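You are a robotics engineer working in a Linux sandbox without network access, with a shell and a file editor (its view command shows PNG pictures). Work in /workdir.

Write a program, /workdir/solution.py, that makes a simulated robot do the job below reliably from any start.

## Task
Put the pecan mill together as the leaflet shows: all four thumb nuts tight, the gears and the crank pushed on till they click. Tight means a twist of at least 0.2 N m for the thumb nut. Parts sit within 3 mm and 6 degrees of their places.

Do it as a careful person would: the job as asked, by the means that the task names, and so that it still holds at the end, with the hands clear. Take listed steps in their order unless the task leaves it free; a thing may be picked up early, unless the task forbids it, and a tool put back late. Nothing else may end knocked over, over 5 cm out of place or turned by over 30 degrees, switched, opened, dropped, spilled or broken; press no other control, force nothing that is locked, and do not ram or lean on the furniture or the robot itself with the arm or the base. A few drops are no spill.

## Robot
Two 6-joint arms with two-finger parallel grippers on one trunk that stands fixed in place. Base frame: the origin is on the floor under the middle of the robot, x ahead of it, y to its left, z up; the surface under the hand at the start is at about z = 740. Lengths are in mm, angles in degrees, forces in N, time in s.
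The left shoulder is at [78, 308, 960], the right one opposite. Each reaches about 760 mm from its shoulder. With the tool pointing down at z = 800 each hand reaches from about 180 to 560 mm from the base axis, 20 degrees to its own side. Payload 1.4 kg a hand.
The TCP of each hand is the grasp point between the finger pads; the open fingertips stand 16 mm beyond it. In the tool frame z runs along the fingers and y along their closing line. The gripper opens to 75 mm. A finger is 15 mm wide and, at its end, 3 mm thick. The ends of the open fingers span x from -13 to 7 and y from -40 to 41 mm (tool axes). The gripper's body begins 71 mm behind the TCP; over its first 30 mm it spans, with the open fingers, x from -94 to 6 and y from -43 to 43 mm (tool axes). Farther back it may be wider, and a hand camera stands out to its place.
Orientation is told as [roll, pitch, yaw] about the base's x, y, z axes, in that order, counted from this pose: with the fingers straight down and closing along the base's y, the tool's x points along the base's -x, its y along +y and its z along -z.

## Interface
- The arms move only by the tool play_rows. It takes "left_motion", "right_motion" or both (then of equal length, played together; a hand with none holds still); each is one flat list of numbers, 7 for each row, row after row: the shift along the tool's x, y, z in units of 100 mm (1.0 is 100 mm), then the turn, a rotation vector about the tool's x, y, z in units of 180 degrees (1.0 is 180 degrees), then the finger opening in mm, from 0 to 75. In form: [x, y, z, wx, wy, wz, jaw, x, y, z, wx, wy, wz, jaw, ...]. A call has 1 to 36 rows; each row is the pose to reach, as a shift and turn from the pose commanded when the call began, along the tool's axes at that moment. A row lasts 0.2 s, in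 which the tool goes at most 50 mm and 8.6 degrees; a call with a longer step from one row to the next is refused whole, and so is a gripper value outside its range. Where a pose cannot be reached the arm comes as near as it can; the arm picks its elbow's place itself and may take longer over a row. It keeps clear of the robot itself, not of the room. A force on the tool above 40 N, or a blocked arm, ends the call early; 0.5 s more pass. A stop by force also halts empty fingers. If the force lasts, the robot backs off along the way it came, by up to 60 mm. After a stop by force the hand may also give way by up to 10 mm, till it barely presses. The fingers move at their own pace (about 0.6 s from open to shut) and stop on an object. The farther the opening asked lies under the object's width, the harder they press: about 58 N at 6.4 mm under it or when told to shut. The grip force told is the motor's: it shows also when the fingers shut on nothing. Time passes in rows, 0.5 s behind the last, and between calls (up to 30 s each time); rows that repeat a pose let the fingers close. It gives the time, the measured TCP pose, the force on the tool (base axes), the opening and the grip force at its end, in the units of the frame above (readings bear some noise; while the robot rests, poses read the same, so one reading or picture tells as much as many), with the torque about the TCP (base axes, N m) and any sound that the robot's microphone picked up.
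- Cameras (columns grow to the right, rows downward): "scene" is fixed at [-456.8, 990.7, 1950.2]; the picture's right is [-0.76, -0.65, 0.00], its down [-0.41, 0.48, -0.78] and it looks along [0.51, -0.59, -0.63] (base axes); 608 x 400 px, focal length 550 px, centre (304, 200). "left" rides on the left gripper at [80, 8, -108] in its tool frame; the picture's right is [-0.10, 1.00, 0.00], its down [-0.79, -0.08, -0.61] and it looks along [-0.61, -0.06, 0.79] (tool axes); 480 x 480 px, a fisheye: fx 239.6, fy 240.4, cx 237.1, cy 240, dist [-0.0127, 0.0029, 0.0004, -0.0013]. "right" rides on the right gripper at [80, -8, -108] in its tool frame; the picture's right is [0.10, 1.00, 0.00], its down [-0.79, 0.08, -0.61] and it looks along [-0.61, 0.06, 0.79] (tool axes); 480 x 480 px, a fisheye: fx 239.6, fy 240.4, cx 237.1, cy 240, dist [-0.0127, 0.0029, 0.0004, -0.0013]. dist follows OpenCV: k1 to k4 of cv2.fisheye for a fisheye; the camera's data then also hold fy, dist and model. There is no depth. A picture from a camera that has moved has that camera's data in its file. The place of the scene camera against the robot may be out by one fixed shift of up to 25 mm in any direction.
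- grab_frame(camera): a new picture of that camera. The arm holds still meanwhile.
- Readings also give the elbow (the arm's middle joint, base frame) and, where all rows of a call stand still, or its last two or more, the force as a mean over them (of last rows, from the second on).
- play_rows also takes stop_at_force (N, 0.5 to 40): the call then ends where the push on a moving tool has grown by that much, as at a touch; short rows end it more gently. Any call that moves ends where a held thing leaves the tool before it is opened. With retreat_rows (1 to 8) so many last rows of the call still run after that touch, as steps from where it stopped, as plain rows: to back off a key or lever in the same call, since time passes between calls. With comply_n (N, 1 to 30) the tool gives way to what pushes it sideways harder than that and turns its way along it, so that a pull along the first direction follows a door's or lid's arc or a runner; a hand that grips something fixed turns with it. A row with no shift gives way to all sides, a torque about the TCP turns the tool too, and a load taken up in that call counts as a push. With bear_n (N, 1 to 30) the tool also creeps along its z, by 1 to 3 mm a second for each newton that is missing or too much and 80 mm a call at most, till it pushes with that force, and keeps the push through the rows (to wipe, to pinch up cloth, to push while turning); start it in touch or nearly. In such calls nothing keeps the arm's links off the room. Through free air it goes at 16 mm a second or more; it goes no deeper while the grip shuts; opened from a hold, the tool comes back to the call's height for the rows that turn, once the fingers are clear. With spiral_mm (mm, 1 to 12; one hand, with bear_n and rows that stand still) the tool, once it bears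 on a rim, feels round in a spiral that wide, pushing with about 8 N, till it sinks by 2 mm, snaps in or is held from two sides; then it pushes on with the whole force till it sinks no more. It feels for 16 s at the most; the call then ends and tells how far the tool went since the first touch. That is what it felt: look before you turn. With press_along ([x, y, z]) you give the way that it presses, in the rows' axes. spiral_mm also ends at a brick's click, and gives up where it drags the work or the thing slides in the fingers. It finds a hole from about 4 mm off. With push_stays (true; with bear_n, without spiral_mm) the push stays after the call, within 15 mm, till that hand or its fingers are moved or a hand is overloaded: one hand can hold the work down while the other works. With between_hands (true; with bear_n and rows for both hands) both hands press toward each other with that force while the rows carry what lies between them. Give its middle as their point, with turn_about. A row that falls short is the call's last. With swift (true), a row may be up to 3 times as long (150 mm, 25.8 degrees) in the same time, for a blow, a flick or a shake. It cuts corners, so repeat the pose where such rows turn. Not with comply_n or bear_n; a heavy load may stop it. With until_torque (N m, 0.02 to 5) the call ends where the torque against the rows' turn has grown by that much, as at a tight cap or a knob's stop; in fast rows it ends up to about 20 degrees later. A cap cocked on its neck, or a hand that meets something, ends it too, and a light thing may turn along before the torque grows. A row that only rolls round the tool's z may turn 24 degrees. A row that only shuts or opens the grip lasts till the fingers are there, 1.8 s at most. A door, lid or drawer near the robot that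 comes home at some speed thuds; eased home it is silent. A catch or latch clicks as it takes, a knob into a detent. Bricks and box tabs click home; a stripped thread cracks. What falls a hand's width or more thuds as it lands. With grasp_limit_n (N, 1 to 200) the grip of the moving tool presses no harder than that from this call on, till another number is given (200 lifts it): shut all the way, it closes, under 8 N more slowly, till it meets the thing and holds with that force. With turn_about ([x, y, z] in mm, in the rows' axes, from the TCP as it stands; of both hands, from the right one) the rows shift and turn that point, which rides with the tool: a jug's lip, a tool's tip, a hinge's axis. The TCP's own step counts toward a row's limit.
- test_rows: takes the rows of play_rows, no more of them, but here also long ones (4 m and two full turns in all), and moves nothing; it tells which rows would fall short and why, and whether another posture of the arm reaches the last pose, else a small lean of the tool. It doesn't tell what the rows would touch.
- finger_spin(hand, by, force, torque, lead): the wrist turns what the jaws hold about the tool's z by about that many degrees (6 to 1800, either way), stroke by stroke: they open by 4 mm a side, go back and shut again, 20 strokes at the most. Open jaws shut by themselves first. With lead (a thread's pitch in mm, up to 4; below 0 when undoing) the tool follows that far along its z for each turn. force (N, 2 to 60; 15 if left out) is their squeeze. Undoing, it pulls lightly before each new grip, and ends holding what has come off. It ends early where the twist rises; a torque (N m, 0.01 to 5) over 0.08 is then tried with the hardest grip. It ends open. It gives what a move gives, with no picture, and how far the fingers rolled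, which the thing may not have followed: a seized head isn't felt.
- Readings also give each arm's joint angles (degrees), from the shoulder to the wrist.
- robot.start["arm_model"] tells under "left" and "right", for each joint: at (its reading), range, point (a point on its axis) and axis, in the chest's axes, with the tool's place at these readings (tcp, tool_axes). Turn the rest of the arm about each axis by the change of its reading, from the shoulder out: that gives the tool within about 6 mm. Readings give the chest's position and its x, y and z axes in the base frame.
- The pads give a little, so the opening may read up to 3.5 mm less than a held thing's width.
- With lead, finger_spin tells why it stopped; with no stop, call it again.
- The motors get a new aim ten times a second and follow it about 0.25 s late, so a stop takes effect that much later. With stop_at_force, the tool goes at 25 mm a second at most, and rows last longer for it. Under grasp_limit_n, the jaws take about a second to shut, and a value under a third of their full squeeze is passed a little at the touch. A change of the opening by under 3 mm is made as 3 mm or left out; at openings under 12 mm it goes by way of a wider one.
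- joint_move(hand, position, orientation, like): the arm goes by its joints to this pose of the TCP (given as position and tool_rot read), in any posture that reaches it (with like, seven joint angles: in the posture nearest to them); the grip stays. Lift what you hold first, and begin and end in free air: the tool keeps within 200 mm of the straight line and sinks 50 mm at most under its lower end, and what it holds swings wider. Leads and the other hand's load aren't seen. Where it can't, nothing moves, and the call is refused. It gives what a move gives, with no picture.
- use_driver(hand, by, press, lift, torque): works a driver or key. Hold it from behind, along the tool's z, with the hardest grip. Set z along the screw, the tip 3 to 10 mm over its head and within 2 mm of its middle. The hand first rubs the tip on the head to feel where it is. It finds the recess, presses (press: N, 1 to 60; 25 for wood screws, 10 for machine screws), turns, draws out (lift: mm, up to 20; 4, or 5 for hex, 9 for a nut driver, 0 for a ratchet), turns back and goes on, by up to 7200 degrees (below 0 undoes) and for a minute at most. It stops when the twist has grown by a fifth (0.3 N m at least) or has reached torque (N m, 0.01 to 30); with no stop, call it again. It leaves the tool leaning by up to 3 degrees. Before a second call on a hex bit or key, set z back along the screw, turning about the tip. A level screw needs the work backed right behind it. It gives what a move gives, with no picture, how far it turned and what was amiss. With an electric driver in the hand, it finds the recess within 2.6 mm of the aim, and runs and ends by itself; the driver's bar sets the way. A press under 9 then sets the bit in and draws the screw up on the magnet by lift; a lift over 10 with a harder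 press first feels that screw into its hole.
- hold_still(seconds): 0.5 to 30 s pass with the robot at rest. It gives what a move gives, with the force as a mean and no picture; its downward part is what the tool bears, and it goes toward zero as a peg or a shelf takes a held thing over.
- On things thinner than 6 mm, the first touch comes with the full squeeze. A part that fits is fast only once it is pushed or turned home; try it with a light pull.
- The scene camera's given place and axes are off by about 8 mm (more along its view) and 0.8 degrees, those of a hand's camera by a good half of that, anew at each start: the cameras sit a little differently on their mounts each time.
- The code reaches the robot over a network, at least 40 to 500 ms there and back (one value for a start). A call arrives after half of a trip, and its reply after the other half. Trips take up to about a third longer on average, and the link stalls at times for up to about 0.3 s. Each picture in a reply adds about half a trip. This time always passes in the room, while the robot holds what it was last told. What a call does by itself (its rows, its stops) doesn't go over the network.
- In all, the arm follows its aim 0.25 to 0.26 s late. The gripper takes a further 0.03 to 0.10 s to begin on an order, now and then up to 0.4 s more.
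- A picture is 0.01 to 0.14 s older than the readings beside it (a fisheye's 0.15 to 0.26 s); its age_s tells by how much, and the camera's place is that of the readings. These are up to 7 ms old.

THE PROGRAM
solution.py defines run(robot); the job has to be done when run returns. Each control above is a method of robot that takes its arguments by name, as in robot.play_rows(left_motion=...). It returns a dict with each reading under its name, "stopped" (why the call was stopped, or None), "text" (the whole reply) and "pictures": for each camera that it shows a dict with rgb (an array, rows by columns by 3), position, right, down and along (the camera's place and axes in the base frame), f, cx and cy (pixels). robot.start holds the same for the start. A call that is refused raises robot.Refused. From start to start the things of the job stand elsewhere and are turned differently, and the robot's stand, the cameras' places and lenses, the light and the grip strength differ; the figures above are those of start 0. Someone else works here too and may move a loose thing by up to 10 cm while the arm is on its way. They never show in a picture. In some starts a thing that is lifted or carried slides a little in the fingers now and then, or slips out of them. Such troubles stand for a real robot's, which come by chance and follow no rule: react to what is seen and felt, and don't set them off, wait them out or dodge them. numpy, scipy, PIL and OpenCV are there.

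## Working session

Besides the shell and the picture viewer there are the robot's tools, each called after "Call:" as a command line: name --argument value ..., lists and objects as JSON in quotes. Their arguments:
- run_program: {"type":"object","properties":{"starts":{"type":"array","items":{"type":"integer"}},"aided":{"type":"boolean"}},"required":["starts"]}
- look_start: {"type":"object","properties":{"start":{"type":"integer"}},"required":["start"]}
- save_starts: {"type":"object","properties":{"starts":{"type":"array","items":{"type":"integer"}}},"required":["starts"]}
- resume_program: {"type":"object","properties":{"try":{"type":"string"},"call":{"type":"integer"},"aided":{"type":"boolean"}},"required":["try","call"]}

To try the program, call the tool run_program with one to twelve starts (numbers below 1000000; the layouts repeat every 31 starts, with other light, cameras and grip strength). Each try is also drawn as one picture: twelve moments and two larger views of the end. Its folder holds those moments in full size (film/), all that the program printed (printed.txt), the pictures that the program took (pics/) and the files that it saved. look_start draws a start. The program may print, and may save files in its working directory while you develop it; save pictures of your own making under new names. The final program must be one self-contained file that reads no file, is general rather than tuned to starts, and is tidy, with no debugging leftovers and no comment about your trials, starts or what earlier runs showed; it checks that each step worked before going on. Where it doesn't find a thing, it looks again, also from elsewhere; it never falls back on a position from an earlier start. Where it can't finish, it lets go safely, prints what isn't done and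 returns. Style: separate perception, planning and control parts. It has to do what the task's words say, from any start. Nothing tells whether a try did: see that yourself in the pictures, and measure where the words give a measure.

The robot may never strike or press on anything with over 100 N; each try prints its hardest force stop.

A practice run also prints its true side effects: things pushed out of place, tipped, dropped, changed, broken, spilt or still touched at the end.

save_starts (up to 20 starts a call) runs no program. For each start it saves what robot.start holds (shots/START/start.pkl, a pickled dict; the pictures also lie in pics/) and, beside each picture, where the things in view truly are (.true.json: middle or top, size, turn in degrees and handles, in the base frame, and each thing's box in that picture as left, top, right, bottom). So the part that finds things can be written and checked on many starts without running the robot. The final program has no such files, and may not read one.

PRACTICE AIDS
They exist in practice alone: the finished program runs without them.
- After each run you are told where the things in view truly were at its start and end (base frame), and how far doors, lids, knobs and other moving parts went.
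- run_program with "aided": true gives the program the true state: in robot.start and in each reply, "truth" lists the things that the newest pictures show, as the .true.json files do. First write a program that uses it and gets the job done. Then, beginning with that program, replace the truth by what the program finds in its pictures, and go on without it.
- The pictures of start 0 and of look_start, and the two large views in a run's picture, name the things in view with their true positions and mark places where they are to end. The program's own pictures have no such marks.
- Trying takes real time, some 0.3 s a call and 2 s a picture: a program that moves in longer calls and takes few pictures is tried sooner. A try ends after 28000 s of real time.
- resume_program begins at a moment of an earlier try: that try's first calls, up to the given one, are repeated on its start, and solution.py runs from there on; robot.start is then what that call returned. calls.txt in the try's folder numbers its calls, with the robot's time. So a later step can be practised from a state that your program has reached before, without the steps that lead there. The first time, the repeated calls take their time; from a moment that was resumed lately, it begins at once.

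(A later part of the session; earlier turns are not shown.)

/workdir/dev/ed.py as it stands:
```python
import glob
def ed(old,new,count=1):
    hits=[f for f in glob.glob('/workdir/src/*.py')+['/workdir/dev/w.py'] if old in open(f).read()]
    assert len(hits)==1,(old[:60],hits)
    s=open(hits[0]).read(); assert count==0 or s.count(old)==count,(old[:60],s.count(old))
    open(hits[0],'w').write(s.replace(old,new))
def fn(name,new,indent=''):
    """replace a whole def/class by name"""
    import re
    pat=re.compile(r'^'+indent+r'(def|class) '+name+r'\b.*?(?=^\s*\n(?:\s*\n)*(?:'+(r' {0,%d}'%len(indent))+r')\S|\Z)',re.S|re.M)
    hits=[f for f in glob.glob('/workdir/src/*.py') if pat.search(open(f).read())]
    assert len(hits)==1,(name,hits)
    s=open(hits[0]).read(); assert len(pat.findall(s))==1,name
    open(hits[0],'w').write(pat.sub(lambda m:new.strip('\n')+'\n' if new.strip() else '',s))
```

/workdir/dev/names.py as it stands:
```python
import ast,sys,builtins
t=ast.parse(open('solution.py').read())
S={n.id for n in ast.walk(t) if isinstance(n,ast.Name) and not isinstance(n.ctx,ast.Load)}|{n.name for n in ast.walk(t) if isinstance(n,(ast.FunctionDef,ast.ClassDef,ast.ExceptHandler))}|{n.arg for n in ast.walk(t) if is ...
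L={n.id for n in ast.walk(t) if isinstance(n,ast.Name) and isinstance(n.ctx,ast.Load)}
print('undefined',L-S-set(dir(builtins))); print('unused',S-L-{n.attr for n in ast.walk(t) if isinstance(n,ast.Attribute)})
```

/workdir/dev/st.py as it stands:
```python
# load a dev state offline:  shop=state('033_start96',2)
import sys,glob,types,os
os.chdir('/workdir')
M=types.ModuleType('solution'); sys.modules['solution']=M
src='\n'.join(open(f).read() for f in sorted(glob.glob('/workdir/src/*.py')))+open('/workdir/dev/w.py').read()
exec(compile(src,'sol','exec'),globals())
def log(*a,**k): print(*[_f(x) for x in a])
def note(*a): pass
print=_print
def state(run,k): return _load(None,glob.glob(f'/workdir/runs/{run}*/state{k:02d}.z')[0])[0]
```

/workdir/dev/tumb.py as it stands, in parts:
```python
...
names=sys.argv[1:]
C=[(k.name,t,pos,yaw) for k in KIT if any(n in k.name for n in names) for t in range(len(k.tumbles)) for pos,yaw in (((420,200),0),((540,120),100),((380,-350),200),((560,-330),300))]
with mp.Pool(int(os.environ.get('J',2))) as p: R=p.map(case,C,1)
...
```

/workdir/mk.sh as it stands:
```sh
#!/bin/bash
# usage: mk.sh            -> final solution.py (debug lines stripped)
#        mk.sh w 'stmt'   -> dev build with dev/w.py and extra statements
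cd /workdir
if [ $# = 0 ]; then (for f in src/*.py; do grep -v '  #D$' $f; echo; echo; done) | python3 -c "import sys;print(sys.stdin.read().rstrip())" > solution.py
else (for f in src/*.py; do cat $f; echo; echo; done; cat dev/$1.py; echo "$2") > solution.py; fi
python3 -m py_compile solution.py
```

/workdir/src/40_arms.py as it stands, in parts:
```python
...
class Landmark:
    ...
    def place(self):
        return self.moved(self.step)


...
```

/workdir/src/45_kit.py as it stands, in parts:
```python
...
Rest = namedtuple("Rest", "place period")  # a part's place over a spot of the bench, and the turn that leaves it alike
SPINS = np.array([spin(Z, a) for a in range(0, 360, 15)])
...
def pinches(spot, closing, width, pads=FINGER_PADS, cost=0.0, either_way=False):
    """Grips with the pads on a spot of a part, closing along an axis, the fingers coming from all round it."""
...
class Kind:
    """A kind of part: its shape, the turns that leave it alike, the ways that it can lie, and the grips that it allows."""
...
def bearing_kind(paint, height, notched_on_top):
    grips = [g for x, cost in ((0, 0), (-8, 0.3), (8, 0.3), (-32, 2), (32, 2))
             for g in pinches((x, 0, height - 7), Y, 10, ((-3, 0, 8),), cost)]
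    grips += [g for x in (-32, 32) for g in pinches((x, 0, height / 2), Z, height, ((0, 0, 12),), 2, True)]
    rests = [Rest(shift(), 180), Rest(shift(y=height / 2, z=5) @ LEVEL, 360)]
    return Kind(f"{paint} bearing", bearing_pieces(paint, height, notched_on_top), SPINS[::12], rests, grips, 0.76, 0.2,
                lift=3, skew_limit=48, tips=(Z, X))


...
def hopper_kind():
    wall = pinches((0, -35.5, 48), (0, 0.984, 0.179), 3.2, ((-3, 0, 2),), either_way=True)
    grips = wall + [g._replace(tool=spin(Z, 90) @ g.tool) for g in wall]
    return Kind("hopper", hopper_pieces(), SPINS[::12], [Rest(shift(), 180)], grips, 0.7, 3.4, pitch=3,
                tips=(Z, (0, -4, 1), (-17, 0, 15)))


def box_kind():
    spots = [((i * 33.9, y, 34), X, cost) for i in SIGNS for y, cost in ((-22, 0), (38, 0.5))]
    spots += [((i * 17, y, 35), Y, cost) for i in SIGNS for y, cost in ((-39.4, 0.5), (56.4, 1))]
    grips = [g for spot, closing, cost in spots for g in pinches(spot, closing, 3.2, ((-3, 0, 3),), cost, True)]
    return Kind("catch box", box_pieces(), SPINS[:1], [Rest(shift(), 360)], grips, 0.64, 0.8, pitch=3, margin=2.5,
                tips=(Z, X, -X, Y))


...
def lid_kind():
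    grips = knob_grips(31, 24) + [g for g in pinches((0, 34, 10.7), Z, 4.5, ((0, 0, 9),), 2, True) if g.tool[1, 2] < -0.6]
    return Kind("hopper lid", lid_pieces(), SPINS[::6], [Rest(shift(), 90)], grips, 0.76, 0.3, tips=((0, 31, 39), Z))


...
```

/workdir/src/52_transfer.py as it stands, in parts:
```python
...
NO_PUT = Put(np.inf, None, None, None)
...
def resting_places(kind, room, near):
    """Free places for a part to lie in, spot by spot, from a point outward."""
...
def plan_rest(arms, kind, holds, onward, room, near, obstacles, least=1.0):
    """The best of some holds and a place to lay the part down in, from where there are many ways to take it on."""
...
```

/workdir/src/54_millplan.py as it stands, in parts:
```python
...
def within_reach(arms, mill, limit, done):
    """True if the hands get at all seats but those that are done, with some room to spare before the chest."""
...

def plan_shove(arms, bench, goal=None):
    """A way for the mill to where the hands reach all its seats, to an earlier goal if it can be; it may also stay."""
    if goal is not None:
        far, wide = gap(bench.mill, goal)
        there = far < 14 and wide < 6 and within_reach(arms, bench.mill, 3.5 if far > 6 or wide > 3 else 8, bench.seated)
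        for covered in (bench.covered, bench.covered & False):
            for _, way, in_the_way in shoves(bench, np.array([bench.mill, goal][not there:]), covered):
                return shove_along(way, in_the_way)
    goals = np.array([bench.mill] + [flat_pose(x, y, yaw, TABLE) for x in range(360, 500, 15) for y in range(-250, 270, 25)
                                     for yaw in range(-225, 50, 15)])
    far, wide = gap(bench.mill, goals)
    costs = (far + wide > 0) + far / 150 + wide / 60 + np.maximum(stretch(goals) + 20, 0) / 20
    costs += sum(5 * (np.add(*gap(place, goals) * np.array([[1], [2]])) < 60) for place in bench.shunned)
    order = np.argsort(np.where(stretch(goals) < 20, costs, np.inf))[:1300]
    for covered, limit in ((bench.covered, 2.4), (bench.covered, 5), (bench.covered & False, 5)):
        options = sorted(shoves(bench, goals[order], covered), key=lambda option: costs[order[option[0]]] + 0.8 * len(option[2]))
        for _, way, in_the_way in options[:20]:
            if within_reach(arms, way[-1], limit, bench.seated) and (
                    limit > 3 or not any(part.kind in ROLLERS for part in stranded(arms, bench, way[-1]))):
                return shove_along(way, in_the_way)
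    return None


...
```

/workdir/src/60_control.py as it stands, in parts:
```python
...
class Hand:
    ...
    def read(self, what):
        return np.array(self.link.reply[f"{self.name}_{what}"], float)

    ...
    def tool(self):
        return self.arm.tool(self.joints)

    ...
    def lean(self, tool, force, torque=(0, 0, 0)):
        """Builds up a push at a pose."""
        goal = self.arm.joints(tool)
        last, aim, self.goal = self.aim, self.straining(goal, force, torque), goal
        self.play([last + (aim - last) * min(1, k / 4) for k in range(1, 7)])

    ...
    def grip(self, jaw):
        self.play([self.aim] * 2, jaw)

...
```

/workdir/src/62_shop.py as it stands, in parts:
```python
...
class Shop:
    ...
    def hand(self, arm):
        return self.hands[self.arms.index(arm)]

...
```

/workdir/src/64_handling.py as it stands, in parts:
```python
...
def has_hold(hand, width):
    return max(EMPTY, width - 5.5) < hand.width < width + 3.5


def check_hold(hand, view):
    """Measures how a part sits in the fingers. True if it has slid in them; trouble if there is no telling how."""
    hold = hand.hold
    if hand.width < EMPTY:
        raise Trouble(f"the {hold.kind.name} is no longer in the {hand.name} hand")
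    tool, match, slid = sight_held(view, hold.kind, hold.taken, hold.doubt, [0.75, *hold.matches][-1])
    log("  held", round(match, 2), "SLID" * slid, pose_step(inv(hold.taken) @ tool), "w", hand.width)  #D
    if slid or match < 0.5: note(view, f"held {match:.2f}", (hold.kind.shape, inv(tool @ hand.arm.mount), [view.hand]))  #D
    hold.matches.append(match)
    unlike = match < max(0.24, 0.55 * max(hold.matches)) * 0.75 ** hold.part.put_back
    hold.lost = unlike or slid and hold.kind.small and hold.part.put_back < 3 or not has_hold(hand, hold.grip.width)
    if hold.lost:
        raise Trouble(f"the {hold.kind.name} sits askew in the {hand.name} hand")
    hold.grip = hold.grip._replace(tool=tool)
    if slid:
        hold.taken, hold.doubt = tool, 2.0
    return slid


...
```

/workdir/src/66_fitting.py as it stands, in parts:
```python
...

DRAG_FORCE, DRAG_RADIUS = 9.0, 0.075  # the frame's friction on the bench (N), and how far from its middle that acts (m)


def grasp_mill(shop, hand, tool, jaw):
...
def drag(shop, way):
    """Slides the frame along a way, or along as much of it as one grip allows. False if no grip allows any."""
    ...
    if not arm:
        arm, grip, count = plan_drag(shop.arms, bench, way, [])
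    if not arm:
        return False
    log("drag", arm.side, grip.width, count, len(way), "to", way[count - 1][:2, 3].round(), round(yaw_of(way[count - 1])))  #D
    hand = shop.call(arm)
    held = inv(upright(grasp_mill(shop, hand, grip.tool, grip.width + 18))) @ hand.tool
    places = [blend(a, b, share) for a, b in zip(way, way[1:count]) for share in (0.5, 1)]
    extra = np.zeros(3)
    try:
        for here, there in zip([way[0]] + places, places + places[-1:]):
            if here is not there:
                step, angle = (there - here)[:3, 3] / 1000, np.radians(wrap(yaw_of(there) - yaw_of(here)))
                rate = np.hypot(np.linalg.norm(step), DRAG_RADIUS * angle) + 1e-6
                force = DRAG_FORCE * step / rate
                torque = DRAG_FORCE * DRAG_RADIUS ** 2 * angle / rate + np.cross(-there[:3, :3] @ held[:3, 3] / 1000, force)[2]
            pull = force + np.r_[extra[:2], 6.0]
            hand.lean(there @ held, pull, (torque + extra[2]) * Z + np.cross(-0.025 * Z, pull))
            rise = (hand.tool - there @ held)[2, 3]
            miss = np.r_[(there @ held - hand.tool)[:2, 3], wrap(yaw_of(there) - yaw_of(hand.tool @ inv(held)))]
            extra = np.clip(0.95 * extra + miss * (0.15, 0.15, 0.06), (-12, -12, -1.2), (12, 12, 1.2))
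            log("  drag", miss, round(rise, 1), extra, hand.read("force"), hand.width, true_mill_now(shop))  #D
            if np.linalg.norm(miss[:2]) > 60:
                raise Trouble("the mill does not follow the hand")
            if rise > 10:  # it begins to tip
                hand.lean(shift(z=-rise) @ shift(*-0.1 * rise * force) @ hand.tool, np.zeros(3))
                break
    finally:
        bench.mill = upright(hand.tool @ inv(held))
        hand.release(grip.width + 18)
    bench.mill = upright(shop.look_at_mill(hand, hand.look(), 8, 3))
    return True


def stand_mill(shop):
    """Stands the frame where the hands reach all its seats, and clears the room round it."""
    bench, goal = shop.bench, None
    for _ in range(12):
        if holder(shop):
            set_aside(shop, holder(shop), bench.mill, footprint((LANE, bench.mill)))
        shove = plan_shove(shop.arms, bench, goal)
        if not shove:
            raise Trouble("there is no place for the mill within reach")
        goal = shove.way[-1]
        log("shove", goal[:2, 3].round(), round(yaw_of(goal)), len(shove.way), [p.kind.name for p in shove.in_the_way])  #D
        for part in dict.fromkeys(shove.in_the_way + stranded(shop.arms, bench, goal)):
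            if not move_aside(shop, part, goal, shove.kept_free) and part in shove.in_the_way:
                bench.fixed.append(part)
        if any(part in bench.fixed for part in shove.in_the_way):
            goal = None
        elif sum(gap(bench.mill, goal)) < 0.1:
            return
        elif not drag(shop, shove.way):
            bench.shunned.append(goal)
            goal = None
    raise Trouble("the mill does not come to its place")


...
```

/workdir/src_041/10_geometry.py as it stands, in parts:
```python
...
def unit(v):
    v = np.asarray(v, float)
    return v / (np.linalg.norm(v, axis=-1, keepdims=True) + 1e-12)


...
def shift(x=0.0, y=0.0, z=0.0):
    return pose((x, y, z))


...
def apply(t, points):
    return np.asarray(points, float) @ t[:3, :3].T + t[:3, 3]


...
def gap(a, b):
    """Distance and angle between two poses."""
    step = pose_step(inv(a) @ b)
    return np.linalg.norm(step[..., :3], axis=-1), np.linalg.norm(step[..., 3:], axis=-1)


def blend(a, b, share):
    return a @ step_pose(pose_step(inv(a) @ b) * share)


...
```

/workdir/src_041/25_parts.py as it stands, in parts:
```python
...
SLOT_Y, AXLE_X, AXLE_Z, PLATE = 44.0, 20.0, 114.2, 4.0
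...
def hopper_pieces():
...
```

```bash
cd /workdir && cat > /tmp/e3.py <<'EOF'
exec(open('/workdir/dev/ed.py').read())
ed('''    extra = np.zeros(3)
    try:
        for here, there in zip([way[0]] + places, places + places[-1:]):
            if here is not there:
''','''    far, wide = gap(*places[-2:])
    beyond, extra = blend(*places[-2:], 1 + DRAG_GIVE / (far + 1.3 * wide + 0.5)), np.zeros(3)
    places += [beyond] * 5
    try:
        for here, there in zip([way[0]] + places, places):
            if here is not there:
''')
ed('''            extra = np.clip(0.95 * extra + miss * (0.15, 0.15, 0.06), (-12, -12, -1.2), (12, 12, 1.2))
''','''            extra = np.clip(0.95 * extra + miss * (0.15, 0.15, 0.06) * (2 if there is beyond else 1), (-12, -12, -1.2), (12, 12, 1.2))
''')
ed('''                hand.lean(shift(z=-rise) @ shift(*-0.1 * rise * force) @ hand.tool, np.zeros(3))
                break
''','''                hand.lean(shift(z=-rise) @ shift(*-0.1 * rise * force) @ hand.tool, np.zeros(3))
                break
            if there is beyond and np.linalg.norm(miss * (1, 1, 1.3)) < 3.5:
                break
''')
ed('''how far from its middle that acts (m)
''','''how far from its middle that acts (m)
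DRAG_GIVE = 6.0  # mm by which the arm and the grip give way in a drag
''')
ed('''    bench, goal = shop.bench, None
    for _ in range(12):''','''    bench, goal, drags = shop.bench, None, 0
    for _ in range(12):''')
ed('''        shove = plan_shove(shop.arms, bench, goal)
''','''        drags *= goal is not None
        shove = plan_shove(shop.arms, bench, goal, drags)
''')
ed('''        elif not drag(shop, shove.way):
''','''        elif (drags := drags + 1) > 5 or not drag(shop, shove.way):
''')
ed('''def plan_shove(arms, bench, goal=None):
    """A way for the mill to where the hands reach all its seats, to an earlier goal if it can be; it may also stay."""
    if goal is not None:
        far, wide = gap(bench.mill, goal)
        there = far < 14 and wide < 6 and within_reach(arms, bench.mill, 3.5 if far > 6 or wide > 3 else 8, bench.seated)
''','''def plan_shove(arms, bench, goal, drags):
    """A way for the mill to where the hands reach all its seats; it may also stay. After some drags to a goal, near it will do."""
    if goal is not None:
        far, wide = gap(bench.mill, goal)
        limit = 2.4 + 1.1 * drags if far > 6 or wide > 3 else 8
        there = far < 14 + 2 * drags and wide < 6 and within_reach(arms, bench.mill, limit, bench.seated)
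''')
ed('''    hold.lost = unlike or slid and hold.kind.small and hold.part.put_back < 3 or not has_hold(hand, hold.grip.width)
''','''    may_lean = slid and hold.kind.small and len(hold.matches) > 1 and hold.part.put_back < 3
    hold.lost = unlike or may_lean or not has_hold(hand, hold.grip.width)
''')
ed('''lift=3, skew_limit=48, tips=(Z, X))''','''lift=3, skew_limit=48, tips=(X,))''')
EOF
python3 /tmp/e3.py; grep -n "def blend" -A6 src/10_geometry.py; grep -n "def hopper_pieces" -A14 src/25_parts.py; grep -n "def lid_pieces" -A8 src/25_parts.py; grep -n "def box_pieces" -A10 src/25_parts.py; sed -n '/^def plan_rest/,/^def best_stop/p' src/52_transfer.py
```

```text
57:def blend(a, b, share):
58-    return a @ step_pose(pose_step(inv(a) @ b) * share)
59-
60-
61-def skew(v):
62-    return np.array([[0, -v[2], v[1]], [v[2], 0, -v[0]], [-v[1], v[0], 0]])
63-
57:def hopper_pieces():
58-    def strip(half, z):
59-        return np.array([(-half, -half, z), (half, -half, z), (half - 3.2, 3.2 - half, z), (3.2 - half, 3.2 - half, z)])
60-
61-    walls = [prism(strip(29, PLATE), strip(39.1, 59.5)).moved(spin(Z, 90 * k)) for k in range(4)]
62-    holes = [line(circle(3.6, PLATE, 12, stud)) for stud in STUDS] + [line(circle(19.7, PLATE))]
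63-    return painted("grey", sheet((-88, 88), (-53, 53), (0, PLATE)), *walls) + holes
64-
65-
66-def guard_pieces():
67-    bars = [sheet((-25, 25), (y - 2, y + 2), (0, 4)).moved(spin(Z, a)) for y in (-23, 0, 23) for a in (0, 90)]
68-    return painted("white", barrel(6.8, (27.5, 44.5)), barrel(2.9, (4, 27.5)), *bars)
69-
70-
71-def lid_pieces():
71:def lid_pieces():
72-    return painted("brown", barrel(12, (25, 36)), barrel(6.4, (13, 25))) + [box((-41, 41), (-41, 41), (8.5, 13))]
73-
74-
75-def gear_pieces(paint):
76-    return painted(paint, barrel(18.9, (0, 9)), barrel(10.1, (9, 20))) + [line(circle(4, 20, 12)), line(circle(21.5, 9, 40))]
77-
78-
79-def nut_pieces():
33:def box_pieces():
34-    walls = [box((-35.5, 35.5), ys, (2, 44)) for ys in ((-41, -37.8), (54.8, 58))]
35-    walls += [box((i * 32.3, i * 35.5), (-37.8, 54.8), (2, 44)) for i in SIGNS]
36-    knob = [barrel(3.2, (41, 50), (0, 22)).moved(LEVEL), barrel(8, (50, 58.3), (0, 22)).moved(LEVEL)]
37-    return painted("wooden", box((-35.5, 35.5), (-41, 58), (0, 2)), *walls) + painted("brass", *knob)
38-
39-
40-def roller_pieces(paint, crank_end):
41-    shaft = [barrel(4.8, (-53, -32.4), rims=(True, False)), barrel(4.8, (32.4, 55), rims=(False, False)),
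42-             barrel(3.9, (55, 73), rims=(False, not crank_end))] + [barrel(2.9, (73, 90), rims=(False, True))] * crank_end
43-    return [piece.moved(LEVEL) for piece in painted(paint, barrel(18, (-32.4, 32.4))) + painted("grey", *shaft)]
def plan_rest(arms, kind, holds, onward, room, near, obstacles, least=1.0):
    """The best of some holds and a place to lay the part down in, from where there are many ways to take it on."""
    best = NO_PUT
    for count, places in enumerate(resting_places(kind, room, near)):
        alike = (places[:, None] @ kind.turns).reshape(-1, 4, 4)
        there = np.full((len(holds), len(alike)), np.inf)
        for arm in arms:
            own = [k for k, hold in enumerate(holds) if hold.arm is arm]
            if own:
                there[own] = bench_strains(arm, [holds[k].grip for k in own], alike, obstacles, least=least)
        there += np.array([hold.cost for hold in holds])[:, None]
        reached = np.isfinite(there).any(axis=0).reshape(len(places), -1).any(axis=1).repeat(len(kind.turns))
        if reached.any():
            on = np.vstack([bench_strains(arm, kind.grips, alike[reached], obstacles, np.isfinite(costs)) + costs[:, None]
                            for arm, costs in zip(arms, onward)]).reshape(len(arms) * len(kind.grips), -1, len(kind.turns))
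            costs = there[:, reached] - 0.5 * np.logaddexp.reduce(-2 * on, axis=(0, 2)).repeat(len(kind.turns))
            k, place = np.unravel_index(costs.argmin(), costs.shape)
            if costs[k, place] < best.cost:
                best = Put(costs[k, place], holds[k], alike[reached][place], None)
        if best.cost < 3 + count or count > 24:
            break
    return best


def offering_poses(arm):
    """Poses of a hand that holds a part out to the other one, above the mill."""
    tools = np.array([pose((x, y * arm.side, 1070), turn(Z, -yaw * arm.side) @ turn(Y, pitch) @ turn(Z, roll))
                      for x in (360, 440) for y in (-40, 40) for yaw in (0, 30, 60, 90)
                      for pitch in (70, 95, 120, 145) for roll in range(0, 360, 20)])
    return tools[leeway(arm.joints(tools)) > 8]


def finger_sweep(tool, width, jaw):
    """A hand's balls as it holds a part at a pose, and as it comes or goes with its fingers open."""
    return np.array([carried(tool, hand_balls(width)), *carried(backed(tool[None], (0, 25, 55))[0], hand_balls(jaw))])


def plan_meeting(arms, kind, hold, onward, obstacles):
    """A place in the air where the other hand can take a held part with a grip that takes it on."""
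    giver, taker = arms if hold.arm is arms[0] else arms[::-1]
    costs = onward[arms.index(taker)]
    ways = [(costs[k], kind.grips[k], turn_) for k in some_of([k for k in np.argsort(costs) if costs[k] < np.inf])
            for turn_ in kind.turns[::len(kind.turns) // 12 or 1]]
    giving = np.vstack(finger_sweep(hold.grip.tool, hold.grip.width, min(OPEN, hold.grip.width + 8)))
    offers, options = offering_poses(giver), []
    for cost, grip, turn_ in ways:
        jaw = min(OPEN, grip.width + PICK_SLACK)
        room = clearance(finger_sweep(turn_ @ grip.tool, grip.width, jaw), [(Balls(giving), np.eye(4))], floor=-np.inf).min()
        if room > 5:
            places = offers @ inv(hold.grip.tool) @ turn_
            free = leeway(taker.joints(backed(places @ grip.tool, (0, 55)))).min(axis=1)
            options += [(cost + 12 / room + 20 / free[k], offers[k], grip, places[k], jaw) for k in np.argsort(-free)[:4] if free[k] > 6]
    for cost, offer, grip, place, jaw in sorted(options, key=lambda option: option[0])[:40]:
        body = arm_body(giver.side, giver.joints(offer), offer, hand_balls(OPEN)[-26:], 10)
        strains = (strain(giver, backed(offer[None], (0, 50)), OPEN, obstacles, 10)
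                   + strain(taker, backed((place @ grip.tool)[None], (0, 25, 55)), jaw, obstacles + [body], 10))
        if strains[0] < np.inf:
            place_ = offer @ inv(hold.grip.tool)
            return Put(hold.cost + cost + strains[0], hold, place_, Pick(cost, taker, grip, Part(kind, place_), place, jaw))
    return NO_PUT


def relay_costs(arms, part, onward, obstacles):
    """For each arm and some of a part's grips, what it takes to hand the part over to a grip that takes it on."""
    kind, costs = part.kind, np.full(np.shape(onward), np.inf)
    for side, arm in enumerate(arms):
        for k in some_of(list(np.argsort(grip_costs(kind))), 15):
            costs[side, k] = plan_meeting(arms, kind, Pick(0, arm, kind.grips[k], part, None, 0), onward, obstacles).cost
    return costs


def plan_regrasp(arms, bench, holds, onward, obstacles, least=1.0):
    """How to come from one of some holds to a grip that takes a part on: by way of the bench, or from hand to hand."""
    part = holds[0].part
    kind, near = part.kind, (part.place[:2, 3] + (380, 0)) / 2
    room = bench.room([part], kind is not BOX and BOX_SEAT not in bench.seated and footprint((LANE, bench.mill)))
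    for relayed in (False, True):
        costs = relay_costs(arms, part, onward, obstacles) if relayed else onward
        best = NO_PUT if kind in ROLLERS else plan_rest(arms, kind, holds, costs, room, near, obstacles, least)
        for hold in some_of(holds, 9):
            if best.cost > 9 + 9 * relayed:
                best = min(best, plan_meeting(arms, kind, hold, costs, obstacles), key=lambda put: put.cost)
        if best.hold:
            return best
    return plan_rest(arms, kind, holds, np.minimum(onward, 20 + grip_costs(kind)), room, near, obstacles, least)


def plan_fetch(arms, bench, seat):
    """The pick that starts a part on its way to a seat, straight if that can be; None if there is none."""
    parts = [part for part in bench.loose if part.kind is seat.kind]
    onward = onward_costs(arms, seat, bench, *parts)
    for clutter in (bench.clutter, []) if onward.min() < np.inf else ():
        straight = [pick for part in parts for pick in picks(arms, part, bench.obstacles(part) + clutter, onward)[:1]]
        if straight:
            return min(straight, key=lambda pick: pick.cost)
        for part in parts:
            holds = any_picks(arms, part, bench.obstacles(part) + clutter)
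            put = plan_regrasp(arms, bench, holds, onward, bench.obstacles(part) + clutter) if holds else NO_PUT
            if put.hold and (put.taker or sum(gap(put.place, put.hold.place)) > 30):
                return put.hold
    return None


def find_blocker(arms, bench, seat):
    """A loose part without which the next one could be picked up and seated."""
    parts = [part for part in bench.loose if part.kind is seat.kind]
    spots = [part.place for part in parts] + [bench.mill @ shift(*seat.out * seat.lead) @ seat.place]
    for other in sorted(bench.loose, key=lambda other: min(gap(other.place, spot)[0] for spot in spots))[:len(parts) + 5]:
        if (seat_costs(arms, seat, bench.mill, bench.obstacles(other, *parts)).min() < np.inf
                and any(any_picks(arms, part, bench.obstacles(other, part)) for part in parts if part is not other)):
            return other
    return None


Rake = namedtuple("Rake", "cost arm tool step")
RAKE_HOVER = 10


def summit(shape, place):
    """A spot on the top of a lying thing: near its middle, and rather toward the middle of the bench."""
    offsets = np.mgrid[-60:61:2, -60:61:2, 0:1].reshape(3, -1).T
    spots = np.r_[apply(place, shape.centre)[:2], apply(place, shape.corners)[:, 2].max()] + offsets
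    ratings = np.linalg.norm(offsets, axis=1) + 0.8 * np.linalg.norm(spots[:, :2] - (420, 0), axis=1)
    return spots[np.argmin(ratings + 99 * (shape.depth(apply(inv(place), spots - 4 * Z)) > 0))]


def plan_rake(arms, bench, part):
    """A stroke of a shut hand that, pressing on a part's top, draws it to where it can be picked up; or None."""
    shape, obstacles = part.kind.shape, bench.obstacles(part)
    tools = np.array([pose(summit(shape, part.place), turn(Z, yaw)) @ shift(7, 0, 2) @ spin(Y, 90 + slope) @ spin(Z, roll) @ shift(z=-15.5)
                      for yaw in range(0, 360, 15) for slope in (22, 28, 36, 45, 55) for roll in range(0, 360, 90)])
    room, rakes = bench.room([part]), []
    for step in (length * turn(Z, angle) @ X for angle in range(0, 360, 30) for length in (45, 75)):
        lane = room[footprint((shape, part.place), (shape, shift(*step) @ part.place))].min()
        ways = shifted(tools, [0 * Z, step / 2, step, step + 30 * Z])
        ways = np.concatenate([backed(shift(z=RAKE_HOVER) @ tools, (55, 0)), ways], axis=1)
        for arm in arms:
            costs = strain(arm, ways, 0, obstacles) + tools[:, :3, 2] @ (2 * unit(step) - 3 * Z) + 12 / (lane + 4)
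            rakes.append(Rake(costs.min(), arm, tools[costs.argmin()], step))
    rakes = [rake for rake in sorted(rakes, key=lambda rake: rake.cost) if rake.cost < np.inf]
    for plan in (picks, any_picks):
        for rake in rakes[:12]:
            if plan(arms, Part(part.kind, shift(*0.7 * rake.step) @ part.place), obstacles):
                return rake
    return next(iter(rakes), None)


def best_stop(hold, seat, bench):
```

```bash
cd /workdir && sed -n '/^def resting_places/,/^def plan_rest/p' src/52_transfer.py; grep -n "plan_rest(\|resting_places(" src/*.py; grep -n "def upright" -A4 src/10_geometry.py; grep -n "def flat_pose" -A4 src/10_geometry.py
```

```text
def resting_places(kind, room, near):
    """Free places for a part to lie in, spot by spot, from a point outward."""
    rests = [rest for rest in kind.rests if apply(rest.place, kind.shape.corners)[:, 2].min() < 10]
    turned = np.array([spin(Z, yaw) @ rest.place for rest in rests for yaw in np.arange(0, max(rest.period, 1), 20)])
    outlines = carried(turned, kind.balls[::3])[..., :2]
    spots, rooms = CELLS[::3, ::3].reshape(-1, 2), room[::3, ::3].ravel()
    order = np.argsort(np.linalg.norm(spots - near, axis=1) - 2 * np.minimum(rooms, kind.shape.radius + 35))
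    spots = spots[order[rooms[order] > 20]]
    while len(spots):
        spot, free = spots[0], room[cell_of(outlines + spots[0])].min(axis=1) > 16
        spots = spots[np.linalg.norm(spots - spot, axis=1) > 45 * free.any()]
        if free.any():
            yield shift(*spot, TABLE) @ turned[free]


def plan_rest(arms, kind, holds, onward, room, near, obstacles, least=1.0):
src/52_transfer.py:150:def resting_places(kind, room, near):
src/52_transfer.py:165:def plan_rest(arms, kind, holds, onward, room, near, obstacles, least=1.0):
src/52_transfer.py:168:    for count, places in enumerate(resting_places(kind, room, near)):
src/52_transfer.py:243:        best = NO_PUT if kind in ROLLERS else plan_rest(arms, kind, holds, costs, room, near, obstacles, least)
src/52_transfer.py:249:    return plan_rest(arms, kind, holds, np.minimum(onward, 20 + grip_costs(kind)), room, near, obstacles, least)
src/54_millplan.py:38:        put = plan_rest(arms, part.kind, holds, onward, room, (part.place[:2, 3] + (380, 0)) / 2, obstacles, least)
75:def flat_pose(x, y, yaw, z=0.0):
76-    return pose((x, y, z), turn(Z, yaw))
77-
78-
79-def yaw_of(t):
```

```bash
cd /workdir && cat > /tmp/e4.py <<'EOF'
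exec(open('/workdir/dev/ed.py').read())
ed('''def resting_places(kind, room, near):
    """Free places for a part to lie in, spot by spot, from a point outward."""
    rests = [rest for rest in kind.rests if apply(rest.place, kind.shape.corners)[:, 2].min() < 10]
''','''def resting_places(part, room, near):
    """Free places for a part to lie in, spot by spot, from a point outward. One that has tumbled may lie as it did."""
    kind = part.kind
    rests = [rest for rest in kind.rests if apply(rest.place, kind.shape.corners)[:, 2].min() < 10]
    rests += [rest for rest in kind.tumbles if rest.place[2, :3] @ part.place[2, :3] > 0.95]
''')
ed('''def plan_rest(arms, kind, holds, onward, room, near, obstacles, least=1.0):
    """The best of some holds and a place to lay the part down in, from where there are many ways to take it on."""
    best = NO_PUT
    for count, places in enumerate(resting_places(kind, room, near)):
''','''def plan_rest(arms, holds, onward, room, near, obstacles, least=1.0):
    """The best of some holds and a place to lay the part down in, from where there are many ways to take it on."""
    best, kind = NO_PUT, holds[0].part.kind
    for count, places in enumerate(resting_places(holds[0].part, room, near)):
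''')
ed('plan_rest(arms, kind, holds, costs,','plan_rest(arms, holds, costs,')
ed('plan_rest(arms, kind, holds, np.minimum','plan_rest(arms, holds, np.minimum')
ed('plan_rest(arms, part.kind, holds,','plan_rest(arms, holds,')
ed('''    grips = [g for spot, closing, cost in spots for g in pinches(spot, closing, 3.2, ((-3, 0, 3),), cost, True)]
''','''    grips = [g for spot, closing, cost in spots for g in pinches(spot, closing, 3.2, ((-3, 0, 3),), cost, True)]
    grips += [g for g in pinches((0, -54, 22), X, 16, ((0, 0, 9),), 6, True) if g.tool[2, 2] > 0.2]
''')
ed('''    return Kind("hopper", hopper_pieces(), SPINS[::12], [Rest(shift(), 180)], grips, 0.7, 3.4, pitch=3,
                tips=(Z, (0, -4, 1), (-17, 0, 15)))''','''    grips += [g for x, y in ((0, -44), (-79, 0)) for g in pinches((x, y, PLATE / 2), Z, PLATE, ((0, 0, 6),), 6, True)
              if g.tool[:2, 2] @ unit((x, y)) < -0.9]
    return Kind("hopper", hopper_pieces(), SPINS[::12], [Rest(shift(), 180)], grips, 0.7, 3.4, pitch=3,
                tips=(Z, (0, -4, 1), (-17, 0, 15)))''')
ed('''tips=((0, 31, 39), Z))''','''tips=((0, 31, 39),))''')
EOF
python3 /tmp/e4.py && ./mk.sh && sed -i 's/for t in range(len(k.tumbles)) for pos/for t in range(len(k.tumbles)) if not os.environ.get("T") or f"{k.name[:5]}{t}" in os.environ["T"] for pos/' dev/tumb.py && time T="black1 black2 hoppe0 hoppe2 catch0" OMP_NUM_THREADS=1 J=2 timeout 400 python3 dev/tumb.py "black gear" hopper box
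```

```text
black gear 1 [0.  0.7 0.7] [('ok:thi', 5), ('ok:thi', 5), ('FAIL no hand can br:tl', 20), ('ok:tlthi', 19)]
black gear 2 [-0. -0.  1.] [('ok:thi', 3), ('ok:thi', 2), ('ok:tlthi', 15), ('ok:tlthi', 13)]
hopper 0 [-0. -0.  1.] [('ok:rthi', 4), ('ok:thi', 2), ('ok:rthi', 3), ('ok:thi', 1)]
hopper 2 [-0.7  0.   0.7] [('ok:thi', 1), ('ok:thi', 2), ('ok:thi', 1), ('ok:thi', 1)]
hopper lid 0 [-0.   0.6  0.8] [('ok:thi', 1), ('ok:thi', 2), ('ok:rrthi', 6), ('ok:thi', 1)]
catch box 0 [-0. -0.  1.] [('FAIL no hand can br:tl', 10), ('FAIL no hand can br:rrrtl', 15), ('FAIL no hand can br:tl', 8), ('FAIL no hand can br:tl', 8)]
real	1m20.302s
user	2m29.987s
sys	0m0.544s
```

```bash
cd /workdir && cat > /tmp/e5.py <<'EOF'
exec(open('/workdir/dev/ed.py').read())
ed('''    grips += [g for g in pinches((0, -54, 22), X, 16, ((0, 0, 9),), 6, True) if g.tool[2, 2] > 0.2]
''','')
ed('''0.64, 0.8, pitch=3, margin=2.5,
                tips=(Z, X, -X, Y))''','''0.64, 0.8, pitch=3, margin=2.5, tips=(X, -X, Y))''')
EOF
python3 /tmp/e5.py && ./mk.sh && python3 dev/names.py; time OMP_NUM_THREADS=1 J=2 timeout 300 python3 dev/dry.py 77 81 82 88 89 92
```

```text
undefined set()
unused {None, '_'}
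77  take 21 meet 3 drag 1 rake 1 t40 []
81  take 21 meet 4 drag 1 rake 0 t42 []
82  take 20 meet 4 drag 1 rake 0 t34 []
88  take 24 meet 3 drag 2 rake 0 t44 []
89  take 21 meet 0 drag 1 rake 0 t31 []
92  take 20 meet 2 drag 1 rake 0 t40 []
real	2m8.274s
user	3m52.102s
sys	0m1.165s
```

```bash
cd /workdir && rm -rf src_043 && cp -r src src_043 && ./mk.sh w 'DEV.limit=5200; DEV.patience=30' && df -h /workdir | tail -1
```

```text
/dev/vda        252G  9.4G   72G  12% /
```

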